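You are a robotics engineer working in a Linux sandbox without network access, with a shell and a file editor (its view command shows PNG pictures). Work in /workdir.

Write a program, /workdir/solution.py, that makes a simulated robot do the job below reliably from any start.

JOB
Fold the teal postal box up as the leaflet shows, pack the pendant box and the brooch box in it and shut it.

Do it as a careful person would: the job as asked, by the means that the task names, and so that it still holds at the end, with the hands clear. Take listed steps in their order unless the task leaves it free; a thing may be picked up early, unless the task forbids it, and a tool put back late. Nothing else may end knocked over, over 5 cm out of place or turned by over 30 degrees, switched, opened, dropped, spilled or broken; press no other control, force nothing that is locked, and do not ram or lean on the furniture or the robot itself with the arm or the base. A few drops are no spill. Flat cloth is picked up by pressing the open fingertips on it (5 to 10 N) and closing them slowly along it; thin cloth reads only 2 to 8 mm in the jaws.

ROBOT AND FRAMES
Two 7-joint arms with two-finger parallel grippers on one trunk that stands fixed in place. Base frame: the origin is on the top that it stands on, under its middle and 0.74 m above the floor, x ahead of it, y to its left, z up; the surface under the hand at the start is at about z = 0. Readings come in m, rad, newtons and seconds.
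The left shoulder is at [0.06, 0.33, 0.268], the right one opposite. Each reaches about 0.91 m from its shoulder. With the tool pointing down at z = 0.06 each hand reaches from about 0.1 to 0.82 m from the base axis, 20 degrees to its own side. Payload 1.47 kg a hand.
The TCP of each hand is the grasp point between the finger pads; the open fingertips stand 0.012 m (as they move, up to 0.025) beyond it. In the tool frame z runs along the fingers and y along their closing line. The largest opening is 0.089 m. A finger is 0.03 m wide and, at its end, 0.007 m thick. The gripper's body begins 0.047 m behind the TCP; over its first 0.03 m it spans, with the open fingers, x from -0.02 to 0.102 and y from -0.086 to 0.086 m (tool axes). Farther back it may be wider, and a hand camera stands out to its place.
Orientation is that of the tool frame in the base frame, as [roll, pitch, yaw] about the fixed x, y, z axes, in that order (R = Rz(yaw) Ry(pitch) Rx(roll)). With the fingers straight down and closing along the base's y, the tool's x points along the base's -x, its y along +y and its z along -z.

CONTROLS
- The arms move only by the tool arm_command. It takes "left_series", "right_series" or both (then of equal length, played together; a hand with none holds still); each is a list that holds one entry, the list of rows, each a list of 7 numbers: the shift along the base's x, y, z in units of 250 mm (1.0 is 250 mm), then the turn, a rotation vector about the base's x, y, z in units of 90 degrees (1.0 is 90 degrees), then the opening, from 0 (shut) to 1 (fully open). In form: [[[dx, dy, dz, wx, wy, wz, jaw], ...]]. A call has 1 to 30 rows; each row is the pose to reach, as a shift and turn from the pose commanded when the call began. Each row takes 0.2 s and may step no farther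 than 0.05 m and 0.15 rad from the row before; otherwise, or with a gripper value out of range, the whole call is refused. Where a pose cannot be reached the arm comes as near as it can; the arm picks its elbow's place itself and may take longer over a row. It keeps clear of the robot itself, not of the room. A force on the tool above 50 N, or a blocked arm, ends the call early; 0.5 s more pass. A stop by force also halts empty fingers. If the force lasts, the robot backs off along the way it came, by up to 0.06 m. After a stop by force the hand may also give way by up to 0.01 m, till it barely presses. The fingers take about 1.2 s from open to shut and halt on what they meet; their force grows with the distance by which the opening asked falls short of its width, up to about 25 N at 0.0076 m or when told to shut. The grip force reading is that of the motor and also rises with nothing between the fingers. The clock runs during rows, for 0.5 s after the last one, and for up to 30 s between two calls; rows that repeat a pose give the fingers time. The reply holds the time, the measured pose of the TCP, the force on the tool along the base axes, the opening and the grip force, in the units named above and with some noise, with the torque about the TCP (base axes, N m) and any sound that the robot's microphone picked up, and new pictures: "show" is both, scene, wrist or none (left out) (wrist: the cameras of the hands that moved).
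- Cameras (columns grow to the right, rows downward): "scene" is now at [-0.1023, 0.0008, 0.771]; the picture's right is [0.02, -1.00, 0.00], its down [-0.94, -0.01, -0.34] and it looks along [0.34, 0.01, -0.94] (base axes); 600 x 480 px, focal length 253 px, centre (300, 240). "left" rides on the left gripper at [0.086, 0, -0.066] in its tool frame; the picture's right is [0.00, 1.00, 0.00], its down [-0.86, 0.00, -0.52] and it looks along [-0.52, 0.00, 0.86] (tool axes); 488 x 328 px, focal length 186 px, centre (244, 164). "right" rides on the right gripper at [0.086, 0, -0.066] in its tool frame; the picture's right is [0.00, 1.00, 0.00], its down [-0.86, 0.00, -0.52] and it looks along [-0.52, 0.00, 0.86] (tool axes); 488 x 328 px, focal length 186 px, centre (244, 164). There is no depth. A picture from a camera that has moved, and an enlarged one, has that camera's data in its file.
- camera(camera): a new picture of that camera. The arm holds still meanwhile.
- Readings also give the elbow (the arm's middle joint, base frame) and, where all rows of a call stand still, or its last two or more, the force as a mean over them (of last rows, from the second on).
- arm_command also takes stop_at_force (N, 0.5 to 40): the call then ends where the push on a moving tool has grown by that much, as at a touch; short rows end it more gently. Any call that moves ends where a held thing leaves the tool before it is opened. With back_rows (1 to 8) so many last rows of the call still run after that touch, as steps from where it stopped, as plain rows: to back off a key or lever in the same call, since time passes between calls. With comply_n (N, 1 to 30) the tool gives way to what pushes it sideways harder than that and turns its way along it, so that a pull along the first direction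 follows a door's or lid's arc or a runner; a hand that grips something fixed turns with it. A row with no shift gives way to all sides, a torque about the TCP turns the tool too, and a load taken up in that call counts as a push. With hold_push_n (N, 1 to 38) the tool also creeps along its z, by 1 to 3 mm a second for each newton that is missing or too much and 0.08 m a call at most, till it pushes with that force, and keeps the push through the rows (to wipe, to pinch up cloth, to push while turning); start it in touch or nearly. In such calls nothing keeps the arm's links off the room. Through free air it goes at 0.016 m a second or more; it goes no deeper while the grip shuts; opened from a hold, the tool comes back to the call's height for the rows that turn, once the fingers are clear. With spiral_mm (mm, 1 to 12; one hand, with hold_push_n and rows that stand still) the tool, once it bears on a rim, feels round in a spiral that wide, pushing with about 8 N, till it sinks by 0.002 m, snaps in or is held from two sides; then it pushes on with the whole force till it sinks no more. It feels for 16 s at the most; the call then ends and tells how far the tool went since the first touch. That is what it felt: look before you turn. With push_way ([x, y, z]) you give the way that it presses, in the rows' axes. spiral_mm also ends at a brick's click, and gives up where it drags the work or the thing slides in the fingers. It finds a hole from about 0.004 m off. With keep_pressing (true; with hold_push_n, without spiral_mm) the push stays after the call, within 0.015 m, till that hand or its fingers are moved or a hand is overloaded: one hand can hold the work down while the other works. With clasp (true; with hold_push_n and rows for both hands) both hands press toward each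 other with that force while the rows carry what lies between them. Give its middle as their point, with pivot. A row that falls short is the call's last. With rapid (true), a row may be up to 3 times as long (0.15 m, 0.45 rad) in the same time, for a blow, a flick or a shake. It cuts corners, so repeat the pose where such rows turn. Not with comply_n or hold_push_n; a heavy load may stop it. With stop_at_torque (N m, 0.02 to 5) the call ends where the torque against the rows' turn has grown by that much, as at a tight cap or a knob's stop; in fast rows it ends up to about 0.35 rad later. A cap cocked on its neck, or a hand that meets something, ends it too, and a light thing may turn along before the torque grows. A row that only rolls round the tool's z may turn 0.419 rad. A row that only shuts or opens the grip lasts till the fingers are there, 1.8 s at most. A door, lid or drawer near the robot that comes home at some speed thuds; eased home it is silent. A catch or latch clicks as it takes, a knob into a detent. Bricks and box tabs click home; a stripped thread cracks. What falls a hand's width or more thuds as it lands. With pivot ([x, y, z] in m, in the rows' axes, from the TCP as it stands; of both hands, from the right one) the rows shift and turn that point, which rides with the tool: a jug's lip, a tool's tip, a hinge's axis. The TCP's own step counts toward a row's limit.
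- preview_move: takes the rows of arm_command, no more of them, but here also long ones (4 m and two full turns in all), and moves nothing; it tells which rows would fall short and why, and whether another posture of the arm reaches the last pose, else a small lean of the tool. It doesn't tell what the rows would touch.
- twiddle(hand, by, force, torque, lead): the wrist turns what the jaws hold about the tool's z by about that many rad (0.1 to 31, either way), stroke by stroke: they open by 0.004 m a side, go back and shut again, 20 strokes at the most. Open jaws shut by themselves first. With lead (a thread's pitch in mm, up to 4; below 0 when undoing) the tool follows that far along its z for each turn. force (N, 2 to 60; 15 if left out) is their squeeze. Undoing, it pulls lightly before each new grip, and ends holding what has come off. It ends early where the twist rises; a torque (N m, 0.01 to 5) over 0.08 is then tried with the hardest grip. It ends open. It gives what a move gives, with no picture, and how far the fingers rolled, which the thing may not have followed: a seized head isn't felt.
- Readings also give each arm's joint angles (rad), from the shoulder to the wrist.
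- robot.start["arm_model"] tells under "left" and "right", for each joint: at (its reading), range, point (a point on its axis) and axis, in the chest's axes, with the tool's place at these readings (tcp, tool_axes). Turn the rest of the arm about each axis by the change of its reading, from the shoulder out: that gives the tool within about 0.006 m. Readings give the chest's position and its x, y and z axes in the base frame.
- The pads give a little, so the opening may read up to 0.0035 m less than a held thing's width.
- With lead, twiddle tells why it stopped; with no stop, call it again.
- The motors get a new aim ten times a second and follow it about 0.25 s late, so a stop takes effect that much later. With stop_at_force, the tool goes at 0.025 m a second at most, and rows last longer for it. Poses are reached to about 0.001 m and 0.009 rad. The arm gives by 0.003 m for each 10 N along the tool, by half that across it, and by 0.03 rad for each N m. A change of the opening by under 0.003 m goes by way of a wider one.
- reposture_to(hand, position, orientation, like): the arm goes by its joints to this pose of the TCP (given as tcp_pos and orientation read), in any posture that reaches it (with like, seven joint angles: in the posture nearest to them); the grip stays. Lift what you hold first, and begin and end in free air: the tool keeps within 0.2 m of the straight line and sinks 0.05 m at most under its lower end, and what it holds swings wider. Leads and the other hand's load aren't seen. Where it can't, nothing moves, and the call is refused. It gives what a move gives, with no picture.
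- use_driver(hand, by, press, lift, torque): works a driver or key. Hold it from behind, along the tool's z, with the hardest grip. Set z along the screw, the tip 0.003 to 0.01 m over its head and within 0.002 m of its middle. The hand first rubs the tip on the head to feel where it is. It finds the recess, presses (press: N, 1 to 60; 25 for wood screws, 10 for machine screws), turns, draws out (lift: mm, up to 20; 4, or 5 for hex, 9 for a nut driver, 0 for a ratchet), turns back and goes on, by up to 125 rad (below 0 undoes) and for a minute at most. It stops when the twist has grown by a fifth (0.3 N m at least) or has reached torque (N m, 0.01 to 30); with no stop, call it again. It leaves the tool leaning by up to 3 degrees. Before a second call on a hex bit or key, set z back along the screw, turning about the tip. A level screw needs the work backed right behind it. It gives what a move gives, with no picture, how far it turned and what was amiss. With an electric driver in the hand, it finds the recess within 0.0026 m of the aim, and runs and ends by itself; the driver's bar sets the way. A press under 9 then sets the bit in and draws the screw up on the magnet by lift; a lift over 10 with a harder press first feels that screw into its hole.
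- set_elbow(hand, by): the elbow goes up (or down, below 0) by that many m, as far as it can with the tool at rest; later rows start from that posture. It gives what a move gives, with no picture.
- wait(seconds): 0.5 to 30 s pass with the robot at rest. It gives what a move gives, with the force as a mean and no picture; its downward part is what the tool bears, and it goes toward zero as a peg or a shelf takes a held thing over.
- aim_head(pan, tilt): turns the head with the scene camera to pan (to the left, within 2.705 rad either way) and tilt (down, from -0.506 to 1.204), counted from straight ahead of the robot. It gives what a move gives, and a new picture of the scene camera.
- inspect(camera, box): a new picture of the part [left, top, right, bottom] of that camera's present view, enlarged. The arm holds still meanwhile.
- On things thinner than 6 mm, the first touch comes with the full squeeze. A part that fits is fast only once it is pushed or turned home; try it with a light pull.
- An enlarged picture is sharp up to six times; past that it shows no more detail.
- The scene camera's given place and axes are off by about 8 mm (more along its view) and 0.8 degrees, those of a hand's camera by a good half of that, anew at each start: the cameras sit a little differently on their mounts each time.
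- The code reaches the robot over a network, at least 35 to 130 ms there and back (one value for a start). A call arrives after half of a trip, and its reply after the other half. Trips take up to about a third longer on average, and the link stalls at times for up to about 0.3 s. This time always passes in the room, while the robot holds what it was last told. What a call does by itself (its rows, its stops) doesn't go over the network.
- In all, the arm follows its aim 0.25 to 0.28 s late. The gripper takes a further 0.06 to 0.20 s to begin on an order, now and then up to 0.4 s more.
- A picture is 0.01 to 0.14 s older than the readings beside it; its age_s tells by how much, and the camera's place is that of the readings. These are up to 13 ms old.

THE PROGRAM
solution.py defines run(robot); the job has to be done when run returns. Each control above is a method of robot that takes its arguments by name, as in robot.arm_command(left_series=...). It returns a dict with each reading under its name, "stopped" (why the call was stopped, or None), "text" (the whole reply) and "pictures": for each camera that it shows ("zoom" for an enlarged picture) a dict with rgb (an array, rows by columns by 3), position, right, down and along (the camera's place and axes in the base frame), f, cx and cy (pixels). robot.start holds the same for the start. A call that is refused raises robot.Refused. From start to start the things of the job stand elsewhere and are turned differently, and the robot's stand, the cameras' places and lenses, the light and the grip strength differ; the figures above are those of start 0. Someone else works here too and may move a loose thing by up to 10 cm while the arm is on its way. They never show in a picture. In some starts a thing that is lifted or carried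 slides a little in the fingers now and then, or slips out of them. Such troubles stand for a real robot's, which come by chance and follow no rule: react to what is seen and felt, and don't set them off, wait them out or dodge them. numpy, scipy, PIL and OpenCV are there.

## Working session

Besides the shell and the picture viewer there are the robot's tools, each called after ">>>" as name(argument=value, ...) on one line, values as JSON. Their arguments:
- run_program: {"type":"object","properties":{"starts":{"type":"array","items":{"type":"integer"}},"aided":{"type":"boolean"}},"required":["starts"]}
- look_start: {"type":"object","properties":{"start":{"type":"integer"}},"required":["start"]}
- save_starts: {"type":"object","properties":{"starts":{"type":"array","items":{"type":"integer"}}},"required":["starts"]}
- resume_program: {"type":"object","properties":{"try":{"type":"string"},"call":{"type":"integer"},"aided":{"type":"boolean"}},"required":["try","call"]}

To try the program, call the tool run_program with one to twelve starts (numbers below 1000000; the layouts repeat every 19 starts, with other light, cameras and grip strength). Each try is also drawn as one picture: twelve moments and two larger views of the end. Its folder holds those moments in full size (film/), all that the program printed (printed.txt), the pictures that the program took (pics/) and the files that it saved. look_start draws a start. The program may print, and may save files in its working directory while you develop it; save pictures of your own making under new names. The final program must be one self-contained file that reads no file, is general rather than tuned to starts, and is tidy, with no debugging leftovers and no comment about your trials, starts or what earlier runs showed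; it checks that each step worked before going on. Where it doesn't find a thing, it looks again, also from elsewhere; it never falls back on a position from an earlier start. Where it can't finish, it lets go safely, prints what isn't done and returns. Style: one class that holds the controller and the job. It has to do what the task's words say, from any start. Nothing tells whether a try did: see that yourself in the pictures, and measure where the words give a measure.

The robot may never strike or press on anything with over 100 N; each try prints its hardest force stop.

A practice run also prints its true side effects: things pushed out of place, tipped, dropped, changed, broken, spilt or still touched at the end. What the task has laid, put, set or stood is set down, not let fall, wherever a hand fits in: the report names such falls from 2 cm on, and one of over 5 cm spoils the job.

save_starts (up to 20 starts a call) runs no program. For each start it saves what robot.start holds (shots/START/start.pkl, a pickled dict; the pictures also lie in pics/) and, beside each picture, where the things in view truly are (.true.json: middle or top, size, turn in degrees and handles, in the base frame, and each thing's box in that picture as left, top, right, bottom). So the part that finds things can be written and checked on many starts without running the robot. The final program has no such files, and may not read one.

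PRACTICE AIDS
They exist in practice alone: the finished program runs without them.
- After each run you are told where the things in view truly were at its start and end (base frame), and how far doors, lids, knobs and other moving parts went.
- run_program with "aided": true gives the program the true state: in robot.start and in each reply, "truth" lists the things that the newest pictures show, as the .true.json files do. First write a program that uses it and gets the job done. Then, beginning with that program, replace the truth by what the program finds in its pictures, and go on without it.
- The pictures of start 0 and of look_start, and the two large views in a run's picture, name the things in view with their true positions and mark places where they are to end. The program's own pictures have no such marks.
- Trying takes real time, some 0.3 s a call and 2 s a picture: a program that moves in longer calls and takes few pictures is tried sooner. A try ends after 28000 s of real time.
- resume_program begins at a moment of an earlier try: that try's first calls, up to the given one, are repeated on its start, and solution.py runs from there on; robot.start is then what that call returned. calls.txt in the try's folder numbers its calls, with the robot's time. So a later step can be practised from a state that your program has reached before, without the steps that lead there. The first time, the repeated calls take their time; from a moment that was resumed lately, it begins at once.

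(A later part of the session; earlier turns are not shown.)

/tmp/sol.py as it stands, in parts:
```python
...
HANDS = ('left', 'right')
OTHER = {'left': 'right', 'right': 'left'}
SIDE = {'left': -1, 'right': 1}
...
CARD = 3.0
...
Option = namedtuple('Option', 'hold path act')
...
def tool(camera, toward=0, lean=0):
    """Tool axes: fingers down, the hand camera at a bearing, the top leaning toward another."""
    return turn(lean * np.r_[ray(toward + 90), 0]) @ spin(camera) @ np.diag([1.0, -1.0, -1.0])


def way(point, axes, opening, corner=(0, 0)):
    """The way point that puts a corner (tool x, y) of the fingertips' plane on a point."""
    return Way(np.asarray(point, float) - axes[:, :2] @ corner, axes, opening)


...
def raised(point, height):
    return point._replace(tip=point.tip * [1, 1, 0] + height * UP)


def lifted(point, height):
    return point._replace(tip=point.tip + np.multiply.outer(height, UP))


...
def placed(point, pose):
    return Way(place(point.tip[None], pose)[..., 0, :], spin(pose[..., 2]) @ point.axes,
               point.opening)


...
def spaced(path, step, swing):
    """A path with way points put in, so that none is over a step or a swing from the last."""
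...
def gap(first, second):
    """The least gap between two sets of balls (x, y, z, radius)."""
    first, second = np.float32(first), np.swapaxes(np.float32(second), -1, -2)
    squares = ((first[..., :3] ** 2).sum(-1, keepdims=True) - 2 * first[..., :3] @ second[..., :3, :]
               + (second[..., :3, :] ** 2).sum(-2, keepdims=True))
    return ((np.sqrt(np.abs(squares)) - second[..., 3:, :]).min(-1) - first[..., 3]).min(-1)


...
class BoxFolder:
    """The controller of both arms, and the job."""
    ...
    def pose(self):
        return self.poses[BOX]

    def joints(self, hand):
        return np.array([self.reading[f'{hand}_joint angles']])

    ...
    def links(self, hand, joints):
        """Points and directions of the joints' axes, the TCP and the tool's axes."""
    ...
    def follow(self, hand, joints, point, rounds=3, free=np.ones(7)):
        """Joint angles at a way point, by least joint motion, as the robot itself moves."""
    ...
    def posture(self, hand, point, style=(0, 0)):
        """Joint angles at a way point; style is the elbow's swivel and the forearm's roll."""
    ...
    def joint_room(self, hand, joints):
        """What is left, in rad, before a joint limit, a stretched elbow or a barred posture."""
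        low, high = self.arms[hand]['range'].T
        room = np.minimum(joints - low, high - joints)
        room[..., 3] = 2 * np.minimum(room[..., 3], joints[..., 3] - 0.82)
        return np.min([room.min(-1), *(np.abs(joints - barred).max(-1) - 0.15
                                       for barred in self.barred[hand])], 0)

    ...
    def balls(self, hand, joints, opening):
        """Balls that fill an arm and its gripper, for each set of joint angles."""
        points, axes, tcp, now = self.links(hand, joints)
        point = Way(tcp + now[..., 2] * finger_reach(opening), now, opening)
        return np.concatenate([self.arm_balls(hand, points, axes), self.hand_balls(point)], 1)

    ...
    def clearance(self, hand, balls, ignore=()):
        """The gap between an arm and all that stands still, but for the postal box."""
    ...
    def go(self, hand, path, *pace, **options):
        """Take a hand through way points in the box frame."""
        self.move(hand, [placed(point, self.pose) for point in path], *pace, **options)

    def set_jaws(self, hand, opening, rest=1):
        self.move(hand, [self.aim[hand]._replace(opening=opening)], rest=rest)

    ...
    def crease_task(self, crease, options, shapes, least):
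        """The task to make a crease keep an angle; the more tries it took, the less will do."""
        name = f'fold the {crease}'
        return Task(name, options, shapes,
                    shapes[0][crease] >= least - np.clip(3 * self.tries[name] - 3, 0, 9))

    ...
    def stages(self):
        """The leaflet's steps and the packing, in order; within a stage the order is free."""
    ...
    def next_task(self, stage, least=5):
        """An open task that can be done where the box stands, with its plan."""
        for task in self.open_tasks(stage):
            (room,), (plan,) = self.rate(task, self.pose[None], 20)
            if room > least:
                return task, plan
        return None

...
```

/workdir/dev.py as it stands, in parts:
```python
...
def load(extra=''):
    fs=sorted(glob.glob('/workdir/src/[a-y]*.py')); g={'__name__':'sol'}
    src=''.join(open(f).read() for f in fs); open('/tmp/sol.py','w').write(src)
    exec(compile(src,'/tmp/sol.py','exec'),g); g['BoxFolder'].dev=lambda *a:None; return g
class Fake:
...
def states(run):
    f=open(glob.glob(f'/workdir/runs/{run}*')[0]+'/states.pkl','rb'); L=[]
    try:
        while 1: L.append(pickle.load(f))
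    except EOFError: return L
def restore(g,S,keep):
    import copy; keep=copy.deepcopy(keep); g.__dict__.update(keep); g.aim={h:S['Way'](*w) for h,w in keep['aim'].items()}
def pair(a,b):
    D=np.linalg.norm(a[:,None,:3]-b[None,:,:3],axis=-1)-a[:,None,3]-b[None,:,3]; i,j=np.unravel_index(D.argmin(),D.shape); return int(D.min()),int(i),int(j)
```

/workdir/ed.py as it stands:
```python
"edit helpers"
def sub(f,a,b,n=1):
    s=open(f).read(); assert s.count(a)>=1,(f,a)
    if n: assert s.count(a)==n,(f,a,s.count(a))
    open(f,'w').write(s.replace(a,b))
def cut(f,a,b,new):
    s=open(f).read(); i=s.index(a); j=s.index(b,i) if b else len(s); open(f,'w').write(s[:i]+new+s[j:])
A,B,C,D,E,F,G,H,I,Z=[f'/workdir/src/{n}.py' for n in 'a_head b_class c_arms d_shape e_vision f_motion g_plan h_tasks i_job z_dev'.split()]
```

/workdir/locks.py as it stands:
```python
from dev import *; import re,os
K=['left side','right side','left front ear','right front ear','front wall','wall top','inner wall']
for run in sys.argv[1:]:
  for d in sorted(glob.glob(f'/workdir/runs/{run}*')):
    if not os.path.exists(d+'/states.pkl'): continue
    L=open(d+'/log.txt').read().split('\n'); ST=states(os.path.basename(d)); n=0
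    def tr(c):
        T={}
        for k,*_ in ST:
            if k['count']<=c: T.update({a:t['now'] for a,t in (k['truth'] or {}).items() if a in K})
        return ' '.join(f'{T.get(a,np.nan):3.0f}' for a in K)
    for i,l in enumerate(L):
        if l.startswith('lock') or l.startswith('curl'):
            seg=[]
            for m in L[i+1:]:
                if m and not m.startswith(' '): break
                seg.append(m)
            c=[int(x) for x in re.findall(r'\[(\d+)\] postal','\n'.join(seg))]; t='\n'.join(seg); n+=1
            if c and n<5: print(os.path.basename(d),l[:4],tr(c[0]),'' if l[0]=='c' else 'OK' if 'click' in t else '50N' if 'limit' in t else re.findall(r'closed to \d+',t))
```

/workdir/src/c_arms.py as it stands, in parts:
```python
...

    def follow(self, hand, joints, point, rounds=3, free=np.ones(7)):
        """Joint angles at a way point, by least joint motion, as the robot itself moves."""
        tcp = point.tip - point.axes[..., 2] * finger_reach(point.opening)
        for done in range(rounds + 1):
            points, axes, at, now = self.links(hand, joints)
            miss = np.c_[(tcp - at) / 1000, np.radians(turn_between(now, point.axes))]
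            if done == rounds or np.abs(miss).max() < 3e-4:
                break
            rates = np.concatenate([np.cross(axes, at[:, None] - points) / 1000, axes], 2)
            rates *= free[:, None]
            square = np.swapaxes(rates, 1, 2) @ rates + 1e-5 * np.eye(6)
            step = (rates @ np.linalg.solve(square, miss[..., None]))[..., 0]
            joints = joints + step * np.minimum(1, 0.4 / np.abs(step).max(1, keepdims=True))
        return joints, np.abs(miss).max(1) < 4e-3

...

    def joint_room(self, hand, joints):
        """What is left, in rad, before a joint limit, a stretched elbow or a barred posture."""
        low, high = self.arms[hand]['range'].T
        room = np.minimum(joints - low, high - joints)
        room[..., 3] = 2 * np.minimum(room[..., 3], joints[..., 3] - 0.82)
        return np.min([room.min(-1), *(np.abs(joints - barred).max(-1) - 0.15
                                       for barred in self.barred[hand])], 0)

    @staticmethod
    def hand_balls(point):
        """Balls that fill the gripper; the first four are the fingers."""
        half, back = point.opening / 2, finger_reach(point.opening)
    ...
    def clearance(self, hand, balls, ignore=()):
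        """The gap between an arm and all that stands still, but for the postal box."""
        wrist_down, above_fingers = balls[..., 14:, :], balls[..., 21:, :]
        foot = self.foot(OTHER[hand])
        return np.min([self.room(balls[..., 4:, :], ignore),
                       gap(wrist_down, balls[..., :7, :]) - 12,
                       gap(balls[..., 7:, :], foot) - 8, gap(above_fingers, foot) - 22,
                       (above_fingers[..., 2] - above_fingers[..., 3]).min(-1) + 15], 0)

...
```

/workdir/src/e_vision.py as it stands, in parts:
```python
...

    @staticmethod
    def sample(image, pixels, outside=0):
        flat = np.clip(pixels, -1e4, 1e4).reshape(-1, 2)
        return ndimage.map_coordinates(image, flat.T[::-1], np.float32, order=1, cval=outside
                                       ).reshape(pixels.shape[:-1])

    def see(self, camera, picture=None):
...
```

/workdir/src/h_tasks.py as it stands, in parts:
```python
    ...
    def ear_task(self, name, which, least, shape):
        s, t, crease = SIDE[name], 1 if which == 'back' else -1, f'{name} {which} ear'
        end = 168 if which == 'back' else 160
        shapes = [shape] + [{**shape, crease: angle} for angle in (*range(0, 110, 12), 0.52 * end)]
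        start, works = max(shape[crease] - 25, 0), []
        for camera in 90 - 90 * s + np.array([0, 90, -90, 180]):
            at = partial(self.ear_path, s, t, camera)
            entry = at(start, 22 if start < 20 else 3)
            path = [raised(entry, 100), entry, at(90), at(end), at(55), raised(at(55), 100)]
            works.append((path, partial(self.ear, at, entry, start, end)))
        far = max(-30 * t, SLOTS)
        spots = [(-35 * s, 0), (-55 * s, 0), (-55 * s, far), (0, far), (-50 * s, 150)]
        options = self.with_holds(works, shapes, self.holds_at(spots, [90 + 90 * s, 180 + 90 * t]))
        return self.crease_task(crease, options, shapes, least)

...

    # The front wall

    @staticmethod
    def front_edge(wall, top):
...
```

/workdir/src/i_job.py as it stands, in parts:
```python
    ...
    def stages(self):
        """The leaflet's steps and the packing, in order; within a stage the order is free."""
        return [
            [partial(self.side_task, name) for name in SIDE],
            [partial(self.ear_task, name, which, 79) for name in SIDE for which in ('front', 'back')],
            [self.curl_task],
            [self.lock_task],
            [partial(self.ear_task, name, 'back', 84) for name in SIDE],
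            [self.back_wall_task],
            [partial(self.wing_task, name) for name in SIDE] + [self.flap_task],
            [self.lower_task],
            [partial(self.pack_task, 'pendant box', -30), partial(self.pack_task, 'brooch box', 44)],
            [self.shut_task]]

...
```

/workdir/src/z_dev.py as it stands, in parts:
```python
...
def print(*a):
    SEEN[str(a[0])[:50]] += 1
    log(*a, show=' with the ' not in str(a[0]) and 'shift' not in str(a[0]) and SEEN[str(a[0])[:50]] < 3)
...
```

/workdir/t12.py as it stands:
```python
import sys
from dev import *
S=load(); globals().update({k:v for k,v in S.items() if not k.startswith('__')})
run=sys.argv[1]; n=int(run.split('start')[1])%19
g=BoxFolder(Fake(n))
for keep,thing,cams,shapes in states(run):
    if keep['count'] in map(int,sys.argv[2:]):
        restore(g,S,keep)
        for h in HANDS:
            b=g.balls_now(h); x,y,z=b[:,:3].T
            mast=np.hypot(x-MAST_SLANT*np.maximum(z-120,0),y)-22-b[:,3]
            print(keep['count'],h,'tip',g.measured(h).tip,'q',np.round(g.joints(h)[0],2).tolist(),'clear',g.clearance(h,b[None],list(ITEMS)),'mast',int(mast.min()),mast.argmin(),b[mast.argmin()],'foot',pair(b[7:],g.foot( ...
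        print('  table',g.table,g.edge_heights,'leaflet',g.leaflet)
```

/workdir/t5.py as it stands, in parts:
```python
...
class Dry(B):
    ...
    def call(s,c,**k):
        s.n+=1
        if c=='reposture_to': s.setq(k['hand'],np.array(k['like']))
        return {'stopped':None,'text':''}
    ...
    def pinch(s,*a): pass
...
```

>>> resume_program(try="072_start0", call=114, aided=true)

```text
start 0: the program ran to its end; ended at 233 s after 27 calls; force stops 0; side effects: none; picture: runs/074_start0/film.png
truly, at the start (base frame, m): teal postal box middle [0.156, -0.037, 0.002], turned -78.0 degrees; pendant box middle [0.247, 0.327, 0.009], turned -158.0 degrees; teal postal box inside top [0.158, -0.037, 0.003], turned -78.0 degrees; brooch box middle [0.206, -0.262, 0.009], turned -75.0 degrees; postal box leaflet middle [0.544, 0.011, 0.133], turned -98.0 degrees; teal postal box lid flap middle [0.396, 0.016, 0.002], turned to 0.0 degrees (shut 90.0, open 0.0); teal postal box left lid wing middle [0.302, 0.096, 0.002], turned to 0.0 degrees (shut 90.0, open 0.0); teal postal box right lid wing middle [0.345, -0.097, 0.002], turned to 0.0 degrees (shut 90.0, open 0.0); teal postal box lid middle [0.321, -0.001, 0.002], turned to -0.0 degrees (shut 90.0, open 0.0); teal postal box right back ear middle [0.264, -0.125, 0.002], turned to 0.0 degrees (shut 90.0, open 0.0); teal postal box left back ear middle [0.217, 0.088, 0.002], turned to 0.0 degrees (shut 90.0, open 0.0); teal postal box back wall middle [0.241, -0.019, 0.002], turned to -0.0 degrees (shut 90.0, open 0.0); teal postal box right side middle [0.18, -0.144, 0.002], turned to 0.0 degrees (shut 90.0, open 0.0); teal postal box left side middle [0.133, 0.069, 0.002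], turned to 0.0 degrees (shut 90.0, open 0.0); teal postal box right front ear middle [0.093, -0.163, 0.002], turned to -0.0 degrees (shut 90.0, open 0.0)
truly, at the end (base frame, m): teal postal box middle [0.156, -0.037, 0.002], turned -77.0 degrees; teal postal box inside top [0.158, -0.037, 0.003], turned -77.0 degrees; brooch box middle [0.206, -0.262, 0.009], turned -75.0 degrees; teal postal box right side middle [0.18, -0.144, 0.002], turned to 0.0 degrees (shut 90.0, open 0.0); teal postal box left side middle [0.133, 0.069, 0.002], turned to 0.2 degrees (shut 90.0, open 0.0); teal postal box right back ear middle [0.264, -0.125, 0.002], turned to 0.1 degrees (shut 90.0, open 0.0); teal postal box left back ear middle [0.217, 0.088, 0.002], turned to 0.2 degrees (shut 90.0, open 0.0); teal postal box back wall middle [0.241, -0.018, 0.002], turned to 0.0 degrees (shut 90.0, open 0.0); teal postal box right front ear middle [0.093, -0.163, 0.002], turned to -0.0 degrees (shut 90.0, open 0.0); teal postal box left front ear middle [0.046, 0.05, 0.002], turned to -0.0 degrees (shut 90.0, open 0.0); teal postal box front wall middle [0.072, -0.056, 0.002], turned to 0.0 degrees (shut 90.0, open 0.0); teal postal box right lid wing middle [0.345, -0.096, 0.002], turned to -0.0 degrees (shut 90.0, open 0.0); teal postal box left lid wing middle [0.302, 0.096, 0.002], turned to -0.0 degrees (shut 90.0, open 0.0); teal postal box wall top middle [0.046, -0.062, 0.002], turned to -0.0 degrees (shut 90.0, open 0.0); teal postal box lid middle [0.321, -0.001, 0.002], turned to -0.0 degrees (shut 90.0, open 0.0); teal postal box inner wall middle [0.022, -0.067, 0.002], turned to -0.0 degrees (shut 90.0, open 0.0)
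truly, parts that move: teal postal box lid flap turns from 90 (shut) to 0 (open) degrees: 0 at the start, 0 to 0 on the way, 0 at the end; teal postal box left lid wing turns from 90 (shut) to 0 (open) degrees: 0 at the start, 0 to 0 on the way, -0 at the end; teal postal box right lid wing turns from 90 (shut) to 0 (open) degrees: 0 at the start, 0 to 0 on the way, -0 at the end; teal postal box lid turns from 90 (shut) to 0 (open) degrees: -0 at the start, -0.1 to -0 on the way, -0 at the end; teal postal box right back ear turns from 90 (shut) to 0 (open) degrees: 0 at the start, 0 to 0.1 on the way, 0.1 at the end; teal postal box left back ear turns from 90 (shut) to 0 (open) degrees: 0 at the start, 0 to 0.2 on the way, 0.2 at the end; teal postal box back wall turns from 90 (shut) to 0 (open) degrees: -0 at the start, -0 to 0.2 on the way, 0 at the end; teal postal box right side turns from 90 (shut) to 0 (open) degrees: 0 at the start, 0 to 0 on the way, 0 at the end
{'right': array([ 1.4, -1. , -0.7,  3. , -0.6,  1.2,  2.6]), 'left': array([ 1.2, -0.5,  0. ,  3. ,  0.1,  0.4, -0.3])} [Way(tip=array([-47.7,  30. , 100. ]), axes=array([[ 1. , -0. ,  0.3],
       [-0. , -1. , -0. ],
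       [ 0.3, -0. , -1. ]]), opening=44), Way(tip=array([-47.7,  30. ,   7.6]), axes=array([[ 1. , -0. ,  0.3],
       [-0. , -1. , -0. ],
       [ 0.3, -0. , -1. ]]), opening=44)]
```

```bash
cd /workdir && cat runs/074_start0/trace.txt | cut -c1-170; cat runs/074_start0/log.txt | tail -8 | cut -c1-200; sed -n 116,124p runs/072_start0/calls.txt
```

```text
120 l [-47.1  30.1 100.2] w44 [0.3 0.6 0. ] [-0.4  0.4  0.3] 1.20 -0.52 0.01 2.97 0.12 0.38 -0.25
121 l [-47.7  30.   15.7] w44 [ 0.9 -0.3  0.4] [-0.1 -0.8 -0.7] 1.75 -0.11 -0.47 3.00 0.35 -0.07 -0.43
122 l [-48.2  29.8   7.7] w44 [-1.4 -1.6  4.3] [-0.4  0.2 -0.2] 2.13 -0.08 -0.89 3.00 0.23 -0.12 -0.35
123 l [-46.9  30.4   6.8] w47 [-10.5  -1.4  29.1] [-0.1 -0.3  0.2] 2.22 -0.08 -1.00 2.99 0.18 -0.11 -0.32
124 l [-46.7  30.1   7.7] w44 [3.  0.8 6. ] [-0.5 -0.1 -0.4] 2.20 -0.08 -0.97 3.00 0.20 -0.14 -0.33
125 r [153.4  30.2   9.1] w25 [2.7 0.1 7.7] [-0.5 -0.2 -0.3] 1.43 -0.59 -0.97 3.07 -0.89 0.64 2.68
126 r [153.   30.4   0.4] w25 [1.9 0.5 7.8] [-1.7 -0.   2.8] 1.45 -0.52 -1.00 3.07 -0.90 0.56 2.69
127 r [147.5  30.1   0.5] w25 [-3.2 -1.5 18. ] [16.8 -1.8 12.9] 1.49 -0.49 -0.98 3.06 -0.87 0.56 2.71
128 r [147.3  30.2   0.5] w25 [-4.4 -0.8 19.1] [18.5 -0.4 13. ] 1.49 -0.49 -0.98 3.05 -0.87 0.56 2.71
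129 r [147.2  30.    0.5] w25 [-4.6  0.3 19.1] [11.2  1.9  4.1] 1.48 -0.50 -0.98 3.06 -0.87 0.56 2.71
130 r [105.1  30.4  35.8] w25 [-4.9 -0.3 19.4] [ 0.9 -1.2  0.6] 1.55 -0.65 -0.91 3.02 -0.76 0.67 2.73
131 r [78.5 29.6 19.5] w25 [-4.3  0.5 17.8] [-0.5  0.2 -1. ] 1.64 -0.51 -1.03 3.04 -0.75 0.41 2.71
136 r [136.   30.   30.3] w30 [-2.7 -0.5 16.8] [-0.1 -0.6 -0.3] 1.47 -0.67 -0.89 3.04 -0.79 0.74 2.70
137 r [135.   30.7  99. ] w36 [-1.7 -1.4 16.5] [-0.9 -0.9  0.2] 1.47 -0.95 -0.71 2.95 -0.64 1.10 2.68
138 l [-53.4  28.   99.3] w50 [-0.3  0.1 -0.4] [-1.1  0.1 -0.9] 1.76 -0.65 -0.74 2.95 -0.74 0.50 0.34
       [ 0.3, -0. , -1. ]]), opening=44), Way(tip=array([-47.7,  30. ,   7.6]), axes=array([[ 1. , -0. ,  0.3],
       [-0. , -1. , -0. ],
       [ 0.3, -0. , -1. ]]), opening=44)]
fold the right side with the right hand
   [119] postal  q0.84 156,-36,-78 err -1.1 -0.4 0.4
      peek 
   tight 138 left -28 9 [171.2  21.6  99.3]
   [141] postal  q0.85 156,-36,-78 err -1.1 -0.1 -0.6
116 174.0 s arm_command
117 176.3 s arm_command
118 177.9 s arm_command
119 179.1 s arm_command
120 180.3 s arm_command
121 182.4 s arm_command
122 183.6 s wait
123 184.7 s arm_command
124 188.2 s arm_command
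```

```bash
cd /workdir && cat t5.py; cat > t14.py <<'E'
from dev import *
S=load(); globals().update({k:v for k,v in S.items() if not k.startswith('__')})
np.set_printoptions(precision=2)
g=BoxFolder(Fake(0))
keep=[k for k,*_ in states('072_start0') if k['count']==114][0]; restore(g,S,keep)
task,plan=g.next_task(g.stages()[0])
for hand,path in ((OTHER[plan.hand],plan.option.hold),(plan.hand,plan.option.path)):
    q=plan.postures[hand][None]
    for p in spaced(path,30,10):
        q,_=g.follow(hand,q,placed(p,g.pose[None])); b=g.balls(hand,q,44)[0]; print(hand,p.tip,q[0],pair(b[14:],b[:7]),int(g.clearance(hand,b[None])[0]))
E
export OMP_NUM_THREADS=1; python t14.py
```

```text
"offline kinematic dry run of the planner"
from dev import *; import sys,traceback
from scipy.spatial.transform import Rotation as Rot
S=load(); W=pickle.load(open('worlds.pkl','rb')); B=S['BoxFolder']; HANDS=S['HANDS']; OTHER=S['OTHER']
class Dry(B):
    worst=(99,); task='start'
    def setq(s,h,q):
        _,_,t,a=s.links(h,q[None]); s.reading=dict(s.reading); s.reading[h+'_joint angles']=list(q); s.reading[h+'_tcp_pos']=t[0]/1000
        s.reading[h+'_orientation']=Rot.from_matrix(a[0]).as_euler('xyz'); s.reading[h+'_gripper_width']=s.aim[h].opening/1000
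    def call(s,c,**k):
        s.n+=1
        if c=='reposture_to': s.setq(k['hand'],np.array(k['like']))
        return {'stopped':None,'text':''}
    def move(s,h,path,step=40,swing=7,**k):
        q=s.joints(h); s.n+=1
        for p in S['spaced']([s.aim[h],*path],60,15)[1:]:
            q,ok=s.follow(h,q,S['Way'](p.tip[None],p.axes[None],p.opening))
            b=s.balls(h,q,p.opening); I=list(S['ITEMS']); o=s.balls_now(OTHER[h]); gp=S['gap']
            c=dict(room=s.room(b[:,4:],I)[0],own=s.clearance(h,b,I)[0]+5,other=min(gp(b[0,4:17],o[4:]),gp(b[0,17:],o[4:17])),hands=gp(b[0,17:],o[17:])+12,joint=s.joint_room(h,q)[0]*100 if ok[0] else -1)
            k=min(c,key=c.get)
            if c[k]<s.worst[0]: s.worst=(c[k],k,h,q[0],p.tip,s.task,np.argmin([s.room(x[None],I) for x in b[0,4:]])+4)
        s.aim[h]=path[-1]; s.setq(h,q[0])
    def look(s,thing=0,shapes=(),cameras=0):
        if shapes: s.folds=dict(shapes[-1])
        return 0
    def pinch(s,*a): pass
    def carry(s,h,grip,leg,flat):
        r=super().carry(h,grip,leg,flat)
        if r and flat: print('~',end='')
        return r
    def transfer(s,*a):
        r=super().transfer(*a); print('T' if r else 'x',end=''); return r
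    def find(s,*a,**k): return None
    def check_on(s,*a): pass
    def see(s,*a): return None
    def hold(s,h,path,*a,**k): s.go(h,path)
    def bite(s,h,e,o,c,f): s.go(h,[S['touching'](e,o,S['tool'](c),25)]); return 0,0,0
    def force(s,h): return np.array([0,-5,0])
    def perform(s,t,p):
        o=p.option; d=lambda w:(int(np.degrees(np.arctan2(w.axes[1,0],w.axes[0,0]))),int(np.degrees(np.arccos(-w.axes[2,2].clip(-1,1)))))
        if V: print(f'{time.time()-s.t0:4.0f}s',d(o.path[0]),o.hold and (d(o.hold[1]),o.hold[1].tip[:2]),[round(q[2],1) for q in p.postures.values()],end=' ')
        s.task=t.name; super().perform(t,p); s.task='after '+t.name
        if s.worst[0]<4: print('      !!',*s.worst); s.worst=(99,)
V='-v' in sys.argv
if not V:
    import builtins
    S['print']=lambda *a,**k: None if ' with the ' in str(a[0]) else builtins.print(' >',a[-1],end='') if 'shift' in a[0] else builtins.print(*a,**k)
for n in [int(a) for a in sys.argv[1:] if a!='-v'] or IDS:
    Dry.n=0; g=Dry(Fake(n)); g.t0=time.time(); g.__dict__.update(W[n]); print('==',n,g.pose,end='')
    try:
        g.rest()
        g.clear_table(); print(' items',[g.poses[i].round() for i in S['ITEMS']],end='')
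        st=g.stages()
        while st: g.work_through(st); st.pop(0)
        print('   DONE',g.n,f'{time.time()-g.t0:.0f}s')
    except S['Setback'] as e: print('   FAILED',e,f'{time.time()-g.t0:.0f}s')
    sys.stdout.flush()
left [-47.73  30.   100.  ] [ 1.21 -0.51  0.    2.97  0.12  0.38 -0.25] (77, 0, 3) 19
left [-47.73  30.    76.91] [ 1.23 -0.42 -0.02  2.99  0.14  0.26 -0.27] (70, 0, 3) 37
left [-47.73  30.    53.82] [ 1.28 -0.31 -0.05  3.    0.18  0.14 -0.3 ] (66, 0, 3) 36
left [-47.73  30.    30.73] [ 1.41 -0.19 -0.16  3.    0.26  0.01 -0.37] (63, 0, 3) 36
left [-47.73  30.     7.64] [ 2.08 -0.08 -0.88  3.    0.09 -0.12 -0.25] (69, 0, 3) 36
right [154.  30. 100.] [ 1.38 -1.02 -0.7   2.98 -0.65  1.15  2.62] (87, 2, 3) 75
right [154.  30.  75.] [ 1.37 -0.95 -0.77  3.02 -0.71  1.04  2.63] (75, 2, 3) 63
right [154.  30.  50.] [ 1.37 -0.85 -0.84  3.05 -0.78  0.91  2.64] (65, 2, 3) 51
right [154.  30.  25.] [ 1.39 -0.71 -0.92  3.07 -0.86  0.76  2.66] (60, 2, 3) 37
right [154.  30.   0.] [ 1.45 -0.53 -1.01  3.07 -0.92  0.57  2.69] (59, 2, 3) 33
right [144.01  30.    13.13] [ 1.47 -0.6  -0.96  3.06 -0.87  0.65  2.71] (64, 2, 3) 44
right [134.03  30.    26.27] [ 1.5  -0.65 -0.91  3.04 -0.81  0.72  2.72] (70, 2, 3) 57
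right [118.49  30.    31.32] [ 1.53 -0.65 -0.92  3.03 -0.79  0.69  2.73] (73, 2, 3) 61
right [102.96  30.    36.38] [ 1.57 -0.65 -0.92  3.02 -0.76  0.67  2.74] (76, 2, 3) 64
right [89.77 30.   28.23] [ 1.61 -0.59 -0.98  3.02 -0.77  0.54  2.73] (74, 2, 3) 62
right [76.59 30.   20.09] [ 1.67 -0.51 -1.05  3.03 -0.76  0.41  2.72] (72, 2, 3) 60
right [104.98  30.    24.61] [ 1.57 -0.6  -0.97  3.03 -0.79  0.58  2.73] (71, 2, 3) 59
right [133.37  30.    29.14] [ 1.5  -0.66 -0.9   3.03 -0.81  0.74  2.72] (71, 2, 3) 58
right [133.37  30.    52.76] [ 1.48 -0.79 -0.83  3.01 -0.75  0.88  2.71] (76, 2, 3) 64
right [133.37  30.    76.38] [ 1.47 -0.88 -0.77  2.99 -0.69  1.    2.7 ] (85, 2, 3) 73
right [133.37  30.   100.  ] [ 1.48 -0.95 -0.71  2.95 -0.64  1.11  2.69] (96, 2, 3) 84
```

```bash
cd /workdir && cat >> t14.py <<'E'
def sig(hand,q):
    points,axes,at,now=g.links(hand,q); rates=np.concatenate([np.cross(axes,at[:,None]-points)/1000,axes],2)
    return np.linalg.svd(rates,compute_uv=False)[:,-1]
print()
for hand,path in ((OTHER[plan.hand],plan.option.hold),(plan.hand,plan.option.path)):
    q=plan.postures[hand][None]
    for p in spaced(path,30,10):
        q,_=g.follow(hand,q,placed(p,g.pose[None])); print('%.3f'%sig(hand,q)[0],end=' ')
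    print()
out=[]
for run in sorted(glob.glob('runs/07[012]*')):
    for keep,thing,cams,shapes in states(run[5:]):
        for h in HANDS:
            q=np.array([keep['reading'][f'{h}_joint angles']]); out.append((round(sig(h,q)[0],3),run[5:],keep['count'],h,q[0].round(2).tolist()))
out.sort(); print(np.percentile([o[0] for o in out],[1,5,10,25,50,75])*1000)
for o in out[:40:2]: print(o)
E
export OMP_NUM_THREADS=1; python t14.py | tail -24
```

```text
0.125 0.117 0.098 0.047 0.011 
0.110 0.098 0.088 0.078 0.068 0.075 0.083 0.084 0.086 0.080 0.072 0.079 0.084 0.093 0.103 0.114 
[ 65.  92. 109. 133. 161. 190.]
(np.float64(0.041), '070_start9', 304, 'right', [1.38, -0.13, -0.44, 2.9, 1.58, 0.17, 1.02])
(np.float64(0.052), '072_start0', 377, 'right', [0.92, 0.27, 0.21, 2.46, 1.33, 0.07, 1.52])
(np.float64(0.053), '072_start0', 401, 'right', [0.9, 0.27, 0.23, 2.45, 1.36, 0.07, 1.48])
(np.float64(0.056), '070_start2', 378, 'left', [1.19, -0.1, 0.0, 2.88, 0.21, -0.34, -1.68])
(np.float64(0.061), '072_start1', 403, 'right', [0.31, 0.22, 0.67, 2.22, -0.78, 0.11, -2.5])
(np.float64(0.063), '071_start14', 174, 'right', [0.8, 0.99, 0.03, 0.89, 0.4, 1.36, 1.29])
(np.float64(0.064), '071_start16', 379, 'left', [1.18, -0.08, 0.01, 2.48, 0.94, 0.13, 2.08])
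(np.float64(0.064), '072_start1', 253, 'right', [0.91, 0.96, -0.02, 0.91, 0.24, 1.31, 1.39])
(np.float64(0.064), '072_start14', 253, 'right', [0.91, 0.96, -0.02, 0.91, 0.24, 1.31, 1.39])
(np.float64(0.065), '070_start2', 352, 'left', [1.17, -0.18, 0.02, 2.96, 0.18, -0.35, -1.66])
(np.float64(0.066), '071_start13', 315, 'right', [1.1, 0.13, -0.04, 2.61, 1.48, 0.2, 1.22])
(np.float64(0.066), '071_start14', 56, 'left', [0.1, 0.96, 0.04, 0.93, -0.03, 1.25, 2.48])
(np.float64(0.066), '072_start14', 237, 'right', [0.92, 0.95, -0.03, 0.92, 0.24, 1.3, 1.38])
(np.float64(0.067), '070_start10', 573, 'right', [0.95, 1.02, 0.57, 0.92, -0.5, 1.31, 1.48])
(np.float64(0.067), '072_start1', 562, 'left', [0.1, 0.96, 0.02, 0.94, -0.02, 1.24, -0.67])
(np.float64(0.067), '072_start14', 562, 'left', [0.1, 0.96, 0.02, 0.94, -0.02, 1.24, -0.67])
(np.float64(0.068), '072_start1', 56, 'left', [0.1, 0.95, 0.04, 0.94, -0.03, 1.25, 2.48])
(np.float64(0.068), '072_start14', 56, 'left', [0.1, 0.95, 0.04, 0.94, -0.03, 1.25, 2.48])
(np.float64(0.069), '072_start18', 293, 'left', [0.98, 0.21, 0.09, 2.52, 1.37, 0.18, 1.32])
(np.float64(0.071), '070_start9', 449, 'left', [0.66, 0.92, 0.66, 0.97, -0.52, 1.39, 0.95])
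```

```bash
cd /workdir && python - <<'E'
from ed import *
sub(C,'''    def follow(self, hand, joints, point, rounds=3, free=np.ones(7)):''','''    @staticmethod
    def jacobian(points, axes, tcp):
        """How fast each joint shifts (in m) and turns (in rad) the tool."""
        return np.concatenate([np.cross(axes, tcp[:, None] - points) / 1000, axes], 2)

    def follow(self, hand, joints, point, rounds=3, free=np.ones(7)):''')
sub(C,'''            rates = np.concatenate([np.cross(axes, at[:, None] - points) / 1000, axes], 2)
            rates *= free[:, None]
''','''            rates = self.jacobian(points, axes, at) * free[:, None]
''')
cut(C,'    def joint_room','    @staticmethod\n    def hand_balls','''    def joint_room(self, hand, joints):
        """What is left, in rad, before a joint limit or a stretched, singular or barred posture."""
        low, high = self.arms[hand]['range'].T
        room = np.minimum(joints - low, high - joints)
        room[:, 3] = 2 * np.minimum(room[:, 3], joints[:, 3] - 0.82)
        rates = self.jacobian(*self.links(hand, joints)[:3])
        weakest = np.sqrt(np.abs(np.linalg.eigvalsh(np.swapaxes(rates, 1, 2) @ rates)[:, 0]))
        return np.min([room.min(1), 5 * (weakest - 0.015),
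                       *(np.abs(joints - barred).max(1) - 0.15 for barred in self.barred[hand])], 0)

''')
sub(C,'''        wrist_down, above_fingers = balls[..., 14:, :], balls[..., 21:, :]
        foot = self.foot(OTHER[hand])
''','''        wrist_down, fingers, palm = balls[..., 14:, :], balls[..., 17:21, :], balls[..., 21:, :]
        foot = self.foot(OTHER[hand])
''')
sub(C,'''                       gap(balls[..., 7:, :], foot) - 8, gap(above_fingers, foot) - 22,
                       (above_fingers[..., 2] - above_fingers[..., 3]).min(-1) + 15], 0)''','''                       gap(balls[..., 7:, :], foot) - 8, gap(fingers, foot) - 36,
                       gap(palm, foot) - 22, (palm[..., 2] - palm[..., 3]).min(-1) + 15], 0)''')
E
sed -n 1,40p runs/072_start3/log.txt | cut -c1-220; python locks.py 072
```

```text
   [1] postal  q0.89 240,263,211 err -7.8 -4.1 -0.5
   [1] pendant q0.95 480,327,101 err 10.2 9.5 -1.1
   [1] brooch  q0.92 80,91,-9 err 3.2 6.5 -0.8
   LEAFLET 2 [ 498.  -56. -149.] est err [1.6 0.7] 0.8
   [39] calibra q0.91 235,257,211 err 0.5 -0.9 -0.1
   [40] pendant q1.00 473,322,100 err 3.3 3.5 -1.8
   [44] pendant q0.90 469,317,102 err -0.9 -0.5 0.4
   [55] pendant q0.76 701,350,90 err -1.2 -0.2 0.0
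   [56] brooch  q1.00 76,84,-8 err -0.8 -0.2 -0.5
   STOP 62 out of reach, approached as far as the arm can: row 1 (row 1: the arm  [-0.3, 0.2, 0.6] [-0.3, -0.1, -0.8]
   ! 62 right hand out of reach, approached as far as the arm can: row 1 (row 1: the arm would meet the other arm; short by 0.00
  setback: the right hand was stopped: out of reach, approached as far as the arm can: row 1 (row 1: the arm would meet the other arm; short by 0.008 m and 0.0 rad)
   [64] brooch  q1.00 76,84,-9 err -1.1 -0.3 -1.1
  setback: no hand can take the brooch box where it is to go
   [65] brooch  q1.00 76,84,-9 err -1.0 -0.4 -0.7
  setback: no hand can take the brooch box where it is to go
   [66] brooch  q1.00 76,84,-9 err -1.2 -0.4 -0.6
  setback: no hand can take the brooch box where it is to go
fold the left side with the left hand
   [77] postal  q0.79 235,256,211 err 0.1 -0.4 -0.1
      peek ls=136
   [105] postal  q0.87 235,254,211 err 1.1 -0.4 0.2 ls=80
fold the left side with the left hand
   [110] postal  q0.87 235,255,211 err 0.8 -0.5 0.2
      peek ls=138
   [132] postal  q0.87 235,255,211 err 0.8 -0.5 0.2
   [133] brooch  q1.00 76,84,-8 err -0.9 -0.2 -0.1
   [133] pendant q1.00 707,356,88 err 5.2 5.5 -1.7
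   shift from [235. 255. 211.] to [435. 230. 131.]
   [140] postal  q0.92 236,255,211 err 0.3 -0.5 -0.1
   [149] postal  q0.87 435,229,131 err 0.3 -0.4 0.3
fold the right side with the left hand
   [156] postal  q0.80 435,229,132 err 0.9 -0.9 0.6
      peek rs=137
   [184] postal  q0.86 434,227,132 err -0.1 -1.1 -0.2 rs=82
fold the left front ear with the left hand
   [193] postal  q0.85 433,227,132 err 0.7 -0.1 -0.0
   [209] postal  q0.85 432,227,132 err 0.9 -0.3 0.1 lfe=86(84)
fold the left back ear with the right hand
   [215] postal  q0.84 432,226,132 err 0.2 -0.2 0.2
072_start0 curl  72  83  83  83   0   0  -0 
072_start0 lock  77  83  83  83  29  51   1 []
072_start0 lock  82  83  83  83  48  52  35 OK
072_start1 curl  71  78  88  84   0  -0  -0 
072_start1 lock  71  78  88  84   0  -0  -0 OK
072_start14 curl  71  78  88  84   0  -0  -0 
072_start14 lock  74  79  88  84  33  44   1 []
072_start14 lock  82  83  88  84  49  46  28 OK
072_start17 curl  78  78  83  83   0  -0  -0 
072_start17 lock  80  80  83  83  31  48   1 OK
072_start18 curl  75  77  83  82   0  -0  -0 
072_start18 lock  78  80  83  83  30  52   1 OK
072_start3 curl  78  75  84  84   0  -0  -0 
072_start3 lock  80  77  84  84  30  52   1 OK
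```

```bash
cd /workdir && export OMP_NUM_THREADS=1; python t12.py 072_start3 56 64; sed -n 56,66p runs/072_start3/calls.txt; awk '$1>=56 && $1<=64' runs/072_start3/trace.txt; cat locks.py; grep -n -B12 -A8 "does not roll" runs/072_start14/log.txt runs/072_start0/log.txt | cut -c1-170
```

```text
56 left tip [700.1 349.4  99.4] q [-0.05, 0.7, 0.03, 1.39, -0.02, 1.06, -0.01] clear [47.9] mast 188 4 [ 64.2 245.2 267.9  56. ] foot (597, 0, 4) other (379, 0, 0)
56 right tip [ 326.2 -281.8  328.9] q [0.18, -0.71, 0.0, 2.32, -0.0, 1.53, 0.0] clear [51.] mast 182 4 [  44.9 -246.2  267.9   56. ] foot (535, 14, 4) other (379, 0, 0)
  table [322.4  84.9  45. ] [ 3000. -1000.   250.  3000.] leaflet [442.8  18.7 211.8]
64 left tip [-19.7 782.7 429.7] q [-0.93, 0.02, -0.83, 1.4, 0.02, 1.72, -0.01] clear [199.6] mast 248 4 [128.3 279.6 267.9  56. ] foot (594, 0, 4) other (6, 0, 31)
64 right tip [ 77.6  86.1 183. ] q [0.86, 0.3, 0.73, 1.83, -0.12, 1.53, 0.22] clear [27.9] mast 73 17 [ 30.6  98.5 193.3  15. ] foot (49, 28, 4) other (6, 31, 0)
  table [322.4  84.9  45. ] [ 3000. -1000.   250.  3000.] leaflet [442.8  18.7 211.8]
56 92.4 s camera
57 97.0 s reposture_to
58 99.3 s reposture_to
59 102.1 s reposture_to
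60 104.2 s reposture_to
61 106.2 s reposture_to
62 107.8 s arm_command
63 109.0 s wait
64 109.1 s camera
65 110.2 s camera
66 111.3 s camera
62 r [222.5  65.5 183. ] w89 [ 0.2 -0.3  0.6] [ 0.3 -0.1 -0.8]
from dev import *; import re,os
K=['left side','right side','left front ear','right front ear','front wall','wall top','inner wall']
for run in sys.argv[1:]:
  for d in sorted(glob.glob(f'/workdir/runs/{run}*')):
    if not os.path.exists(d+'/states.pkl'): continue
    L=open(d+'/log.txt').read().split('\n'); ST=states(os.path.basename(d)); n=0
    def tr(c):
        T={}
        for k,*_ in ST:
            if k['count']<=c: T.update({a:t['now'] for a,t in (k['truth'] or {}).items() if a in K})
        return ' '.join(f'{T.get(a,np.nan):3.0f}' for a in K)
    for i,l in enumerate(L):
        if l.startswith('lock') or l.startswith('curl'):
            seg=[]
            for m in L[i+1:]:
                if m and not m.startswith(' '): break
                seg.append(m)
            c=[int(x) for x in re.findall(r'\[(\d+)\] postal','\n'.join(seg))]; t='\n'.join(seg); n+=1
            if c and n<5: print(os.path.basename(d),l[:4],tr(c[0]),'' if l[0]=='c' else 'OK' if 'click' in t else '50N' if 'limit' in t else re.findall(r'closed to \d+',t))
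runs/072_start14/log.txt-36-   [237] postal  q0.73 412,264,148 err -1.5 -0.2 0.2
runs/072_start14/log.txt-37-   [253] postal  q0.69 412,265,148 err -0.8 -0.3 0.2 rfe=87(84)
runs/072_start14/log.txt-38-fold the right back ear with the right hand
runs/072_start14/log.txt-39-   [261] postal  q0.79 413,265,148 err -1.5 -0.8 0.1 rs=78
runs/072_start14/log.txt-40-   [276] postal  q0.81 414,265,148 err -1.7 -0.1 0.2 rbe=89
runs/072_start14/log.txt-41-curl the front wall with the left hand
runs/072_start14/log.txt-42-   [281] postal  q0.81 413,265,148 err -0.8 -0.0 0.3
runs/072_start14/log.txt-43-   [310] postal  q0.79 414,265,148 err -1.1 -0.1 0.2 fw=35 wt=45
runs/072_start14/log.txt-44-lock the front wall with the left hand
runs/072_start14/log.txt-45-   [315] postal  q0.67 415,266,148 err -1.1 -0.9 0.2
runs/072_start14/log.txt-46-   [328] postal  q0.72 415,267,148 err -0.8 -0.6 0.3 ls=80(74)
runs/072_start14/log.txt-47-   [335] postal  q0.70 414,265,148 err -0.8 -0.1 0.3 fw=50 wt=54(46) iw=21(28) rs=85(83)
runs/072_start14/log.txt:48:  setback: the inner wall does not roll over the ears
runs/072_start14/log.txt-49-lock the front wall with the left hand
runs/072_start14/log.txt-50-   [341] postal  q0.74 414,265,148 err -1.3 -0.7 0.2 wt=55(46) iw=20(28)
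runs/072_start14/log.txt-51-   [354] postal  q0.75 416,267,148 err -1.9 -0.7 0.1 wt=55(46) ls=86(82) rfe=79(84)
runs/072_start14/log.txt-52-   STOP 357 stopped in row 6 (left hand): the held thing left the tool; the comman [-1.5, -0.9, 1.1] [-3.5, -6.5, 27.5]
runs/072_start14/log.txt-53-   ! 365 heard: click, click
runs/072_start14/log.txt-54-   [370] postal  q0.84 415,269,148 err -1.2 -1.0 0.0 fw=92(89) wt=83(81) iw=97(98) rfe=87(90)
runs/072_start14/log.txt-55-fold the back wall with the left hand
runs/072_start14/log.txt-56-   [376] postal  q0.84 413,268,148 err 0.3 0.7 0.5
--
runs/072_start0/log.txt-68-   [309] postal  q0.73 229,67,-169 err -0.8 -1.3 -0.5 rs=77(74) rbe=90(88)
runs/072_start0/log.txt-69-   [310] brooch  q0.96 206,-264,14 err 0.1 -1.6 -1.3
runs/072_start0/log.txt-70-   shift from [ 229.   67. -169.] to [ 304.   92. -189.]
runs/072_start0/log.txt-71-   [316] postal  q0.72 229,67,-169 err -0.1 -1.1 -0.6
runs/072_start0/log.txt-72-   [325] postal  q0.74 303,92,-189 err 0.3 -0.8 -0.6 rs=85(83)
runs/072_start0/log.txt-73-curl the front wall with the left hand
runs/072_start0/log.txt-74-   [332] postal  q0.81 303,93,-188 err 0.3 -1.8 -0.4
runs/072_start0/log.txt-75-   [359] postal  q0.81 302,92,-188 err 0.4 -1.5 -0.3 fw=31(29) wt=52
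runs/072_start0/log.txt-76-lock the front wall with the left hand
runs/072_start0/log.txt-77-   [365] postal  q0.74 302,92,-188 err 0.6 -1.6 -0.4
runs/072_start0/log.txt-78-   [377] postal  q0.76 302,91,-188 err 0.7 -0.8 -0.3 ls=80(77)
runs/072_start0/log.txt-79-   [384] postal  q0.76 302,92,-188 err 0.6 -1.4 -0.4 fw=49(48) iw=31(35)
runs/072_start0/log.txt:80:  setback: the inner wall does not roll over the ears
runs/072_start0/log.txt-81-lock the front wall with the left hand
runs/072_start0/log.txt-82-   [389] postal  q0.79 302,92,-188 err 0.8 -2.0 -0.3
runs/072_start0/log.txt-83-   [401] postal  q0.83 302,93,-188 err 0.5 -2.1 -0.3 lfe=79(83)
runs/072_start0/log.txt-84-   ! 410 heard: click, click
runs/072_start0/log.txt-85-   [415] postal  q0.82 304,94,-188 err 0.2 -1.1 -0.4 fw=90 wt=83 iw=96 ls=91(89) lfe=90
runs/072_start0/log.txt-86-fold the back wall with the left hand
runs/072_start0/log.txt-87-   [420] postal  q0.83 304,92,-188 err 0.0 -0.0 -0.2
runs/072_start0/log.txt-88-      peek bw=83
```

```bash
cd /workdir && python - <<'E'
from ed import *
sub(H,'''    # The front wall

''','''    def straighten_task(self, name, shape):
        """Folding its ears bends a side outward, which lifts their tips into the front's way."""
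        options = []
        for v, camera in itertools.product((0, 25, -25), (90, 270)):
            grip = way((88 * SIDE[name], v, 22), tool(camera), 50)
            options.append(Option(None, [raised(grip, 100), grip, raised(grip, 100)],
                                  partial(self.straighten, grip)))
        return self.crease_task(f'{name} side', options, [shape, {**shape, f'{name} side': 83}], 80)

    def straighten(self, grip, hand, _):
        self.go(hand, [lifted(grip, 35)])
        self.go(hand, [grip], 5, stop_at_force=12)
        self.pinch(hand, CARD)
        self.call('wait', seconds=10)
        self.set_jaws(hand, grip.opening)

    # The front wall

''')
sub(H,'''        shapes = [shape] + [{**shape, crease: angle} for angle in (*range(0, 110, 12), 0.52 * end)]
''','''        shapes = [shape] + [{**shape, crease: angle} for angle in range(0, 110, 12)]
        shapes.append({**shape, crease: 0.52 * end, f'{name} side': min(shape[f'{name} side'], 77)})
''')
sub(I,'''            [self.curl_task],
''','''            [partial(self.straighten_task, name) for name in SIDE],
            [self.curl_task],
''')
E
export OMP_NUM_THREADS=1; (python t5.py 0 1 2 3 4 5 6 7 8 > /tmp/d1.txt 2>&1 & python t5.py 9 10 11 12 13 14 16 17 18 > /tmp/d2.txt 2>&1; wait); cat /tmp/d1.txt /tmp/d2.txt | cut -c1-330
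```

```text
== 0 [152.8 -29.8 282.3]TT items [array([ 450., -450., -180.]), array([500., 400., -90.])] > [253. -80. 352.] > [303. -55. 362.] > [ 278. -205.  382.]TT   DONE 268 52s
== 1 [224.5  26.8  85.3]TT items [array([300., 500., -45.]), array([150., 550.,  90.])] > [274. 177. 175.] > [299.  52. 175.]TT   DONE 257 38s
== 2 [137.4 -10.2 272.7]TT items [array([ 550.,  400., -135.]), array([ 250., -500.,   45.])] > [112.  15. 283.]~ > [ 189. -112.  232.] > [ 339. -287.  392.] > [ 314. -212.  382.]TT   DONE 301 81s
== 3 [237.5 264.2 210.6]TT items [array([700., 400.,  90.]), array([750., 200., 180.])] > [438. 289. 131.] > [363. 339. 171.]TxTT > [388. 164. 271.]   DONE 286 47s
== 4 [194.1 -12.4  80.9]TT items [array([250., 500., 180.]), array([300., 400.,  45.])] > [244. -62.   1.] > [244.  13.  11.] > [244.  38.  71.] > [ 169. -112.  -19.]xTTT > [ 269. -137.   11.]   DONE 314 60s
== 5 [143.6  94.9 -79.2]TT items [array([ 600., -350.,    0.]), array([ 450., -400.,   90.])] > [144.  45. -79.]~ > [269.  75.  11.] > [319. -75.  11.] > [ 319. -150.   31.]TT   DONE 279 75s
== 6 [250.2 316.  214.4]TT items [array([750., 350.,  90.]), array([650., 500.,  90.])] > [400. 291.  64.] > [325. 341. 184.] > [450. 116.  24.] > [350. 291.   4.]TT   DONE 260 58s
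== 7 [181.7 -35.5 108.8]TT items [array([300., 450.,  90.]), array([ 300., -450., -135.])] > [232. -61. -11.] > [ 207. -161.   79.] > [ 182. -136.  -21.]TT > [ 257. -136.   19.]   DONE 279 63s
== 8 [152.1  21.9  91.8]TT items [array([250., 500.,   0.]), array([ 300., -400.,    0.])] > [202.  22.  92.]~ > [272. 172. 172.] > [247. 147. 192.]TT > [247. 222. 172.]   DONE 282 61s
== 9 [ 97.1 167.1 245.7]TT items [array([400., 550., -90.]), array([200., 550., 135.])] > [147. -58. 246.]~~ > [ 345. -204.  236.] > [ 220. -254.  286.]xTTxTT > [ 320. -154.  236.]      !! -15.7427025 hands left [ 0.8  0.2  0.1  1.9 -0.   1.1 -2.8] [369.2 -81.7 179.3] after pack the brooch box 18
   DONE 313 120s
== 10 [187.4 -20.5  77.1]TT items [array([ 300., -400.,  -90.]), array([250., 500.,  90.])] > [262. -21.   7.]      !! 1.2860450204545941 room right [ 0.6 -0.6 -0.4  3.   0.3  0.6  1.6] [ 282.6 -183.4   64.9] curl the front wall 9
      !! -1 joint left [ 1.3 -0.6 -0.4  3.1  1.2  0.1  1.5] [252.1  62.  117.3] fold the back wall 21
 > [187. -71. -13.]TT > [ 237. -171.   17.]   DONE 272 48s
== 11 [270.5 164.2 -13.7]TT items [array([ 300., -400.,  180.]), array([150., 550., 135.])] > [ 270.   64. -174.]      !! -2.24241970211283 joint left [ 0.7 -1.2 -1.1  3.2 -0.8  1.   2.3] [252.4 227.3  64.9] curl the front wall 9
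 > [ 270.   89. -184.] > [170. -86. -14.]TT > [ 270. -136.   16.]   DONE 297 76s
== 12 [188.  -33.7  79. ]TT items [array([ 300.,  450., -180.]), array([ 300., -450.,    0.])] > [288. -34.   9.] > [288.  -9.  -1.]TT   DONE 256 47s
== 13 [172.9  -9.5 117.4]TxTT items [array([250., 500.,  45.]), array([ 300., -450.,  -45.])] > [273.  41. 177.] > [248. 216. 167.]TT   DONE 288 47s
== 14 [244.  266.9 207.3]TT items [array([750., 250.,  45.]), array([ 650.,  450., -135.])] > [419. 342. 197.] > [369. 367. 177.]TT > [319. 142. 277.]   DONE 268 53s
== 16 [179.8  -9.2 273.9]TT items [array([450., 400., 180.]), array([ 450., -450.,  135.])] > [280. -59. 354.] > [ 305. -259.  374.] > [ 255. -234.  374.]TT   DONE 274 54s
== 17 [240.6  84.2  86.7]xTTT items [array([300., 600.,  90.]), array([150., 550.,  90.])] > [291. 259. 177.]TT > [266. 234. 167.]   DONE 269 44s
== 18 [198.3 -43.  101.7]TT items [array([ 300.,  500., -135.]), array([ 350., -450.,    0.])] > [298.  57. 172.] > [323.  32. 172.]TT   DONE 260 41s
```

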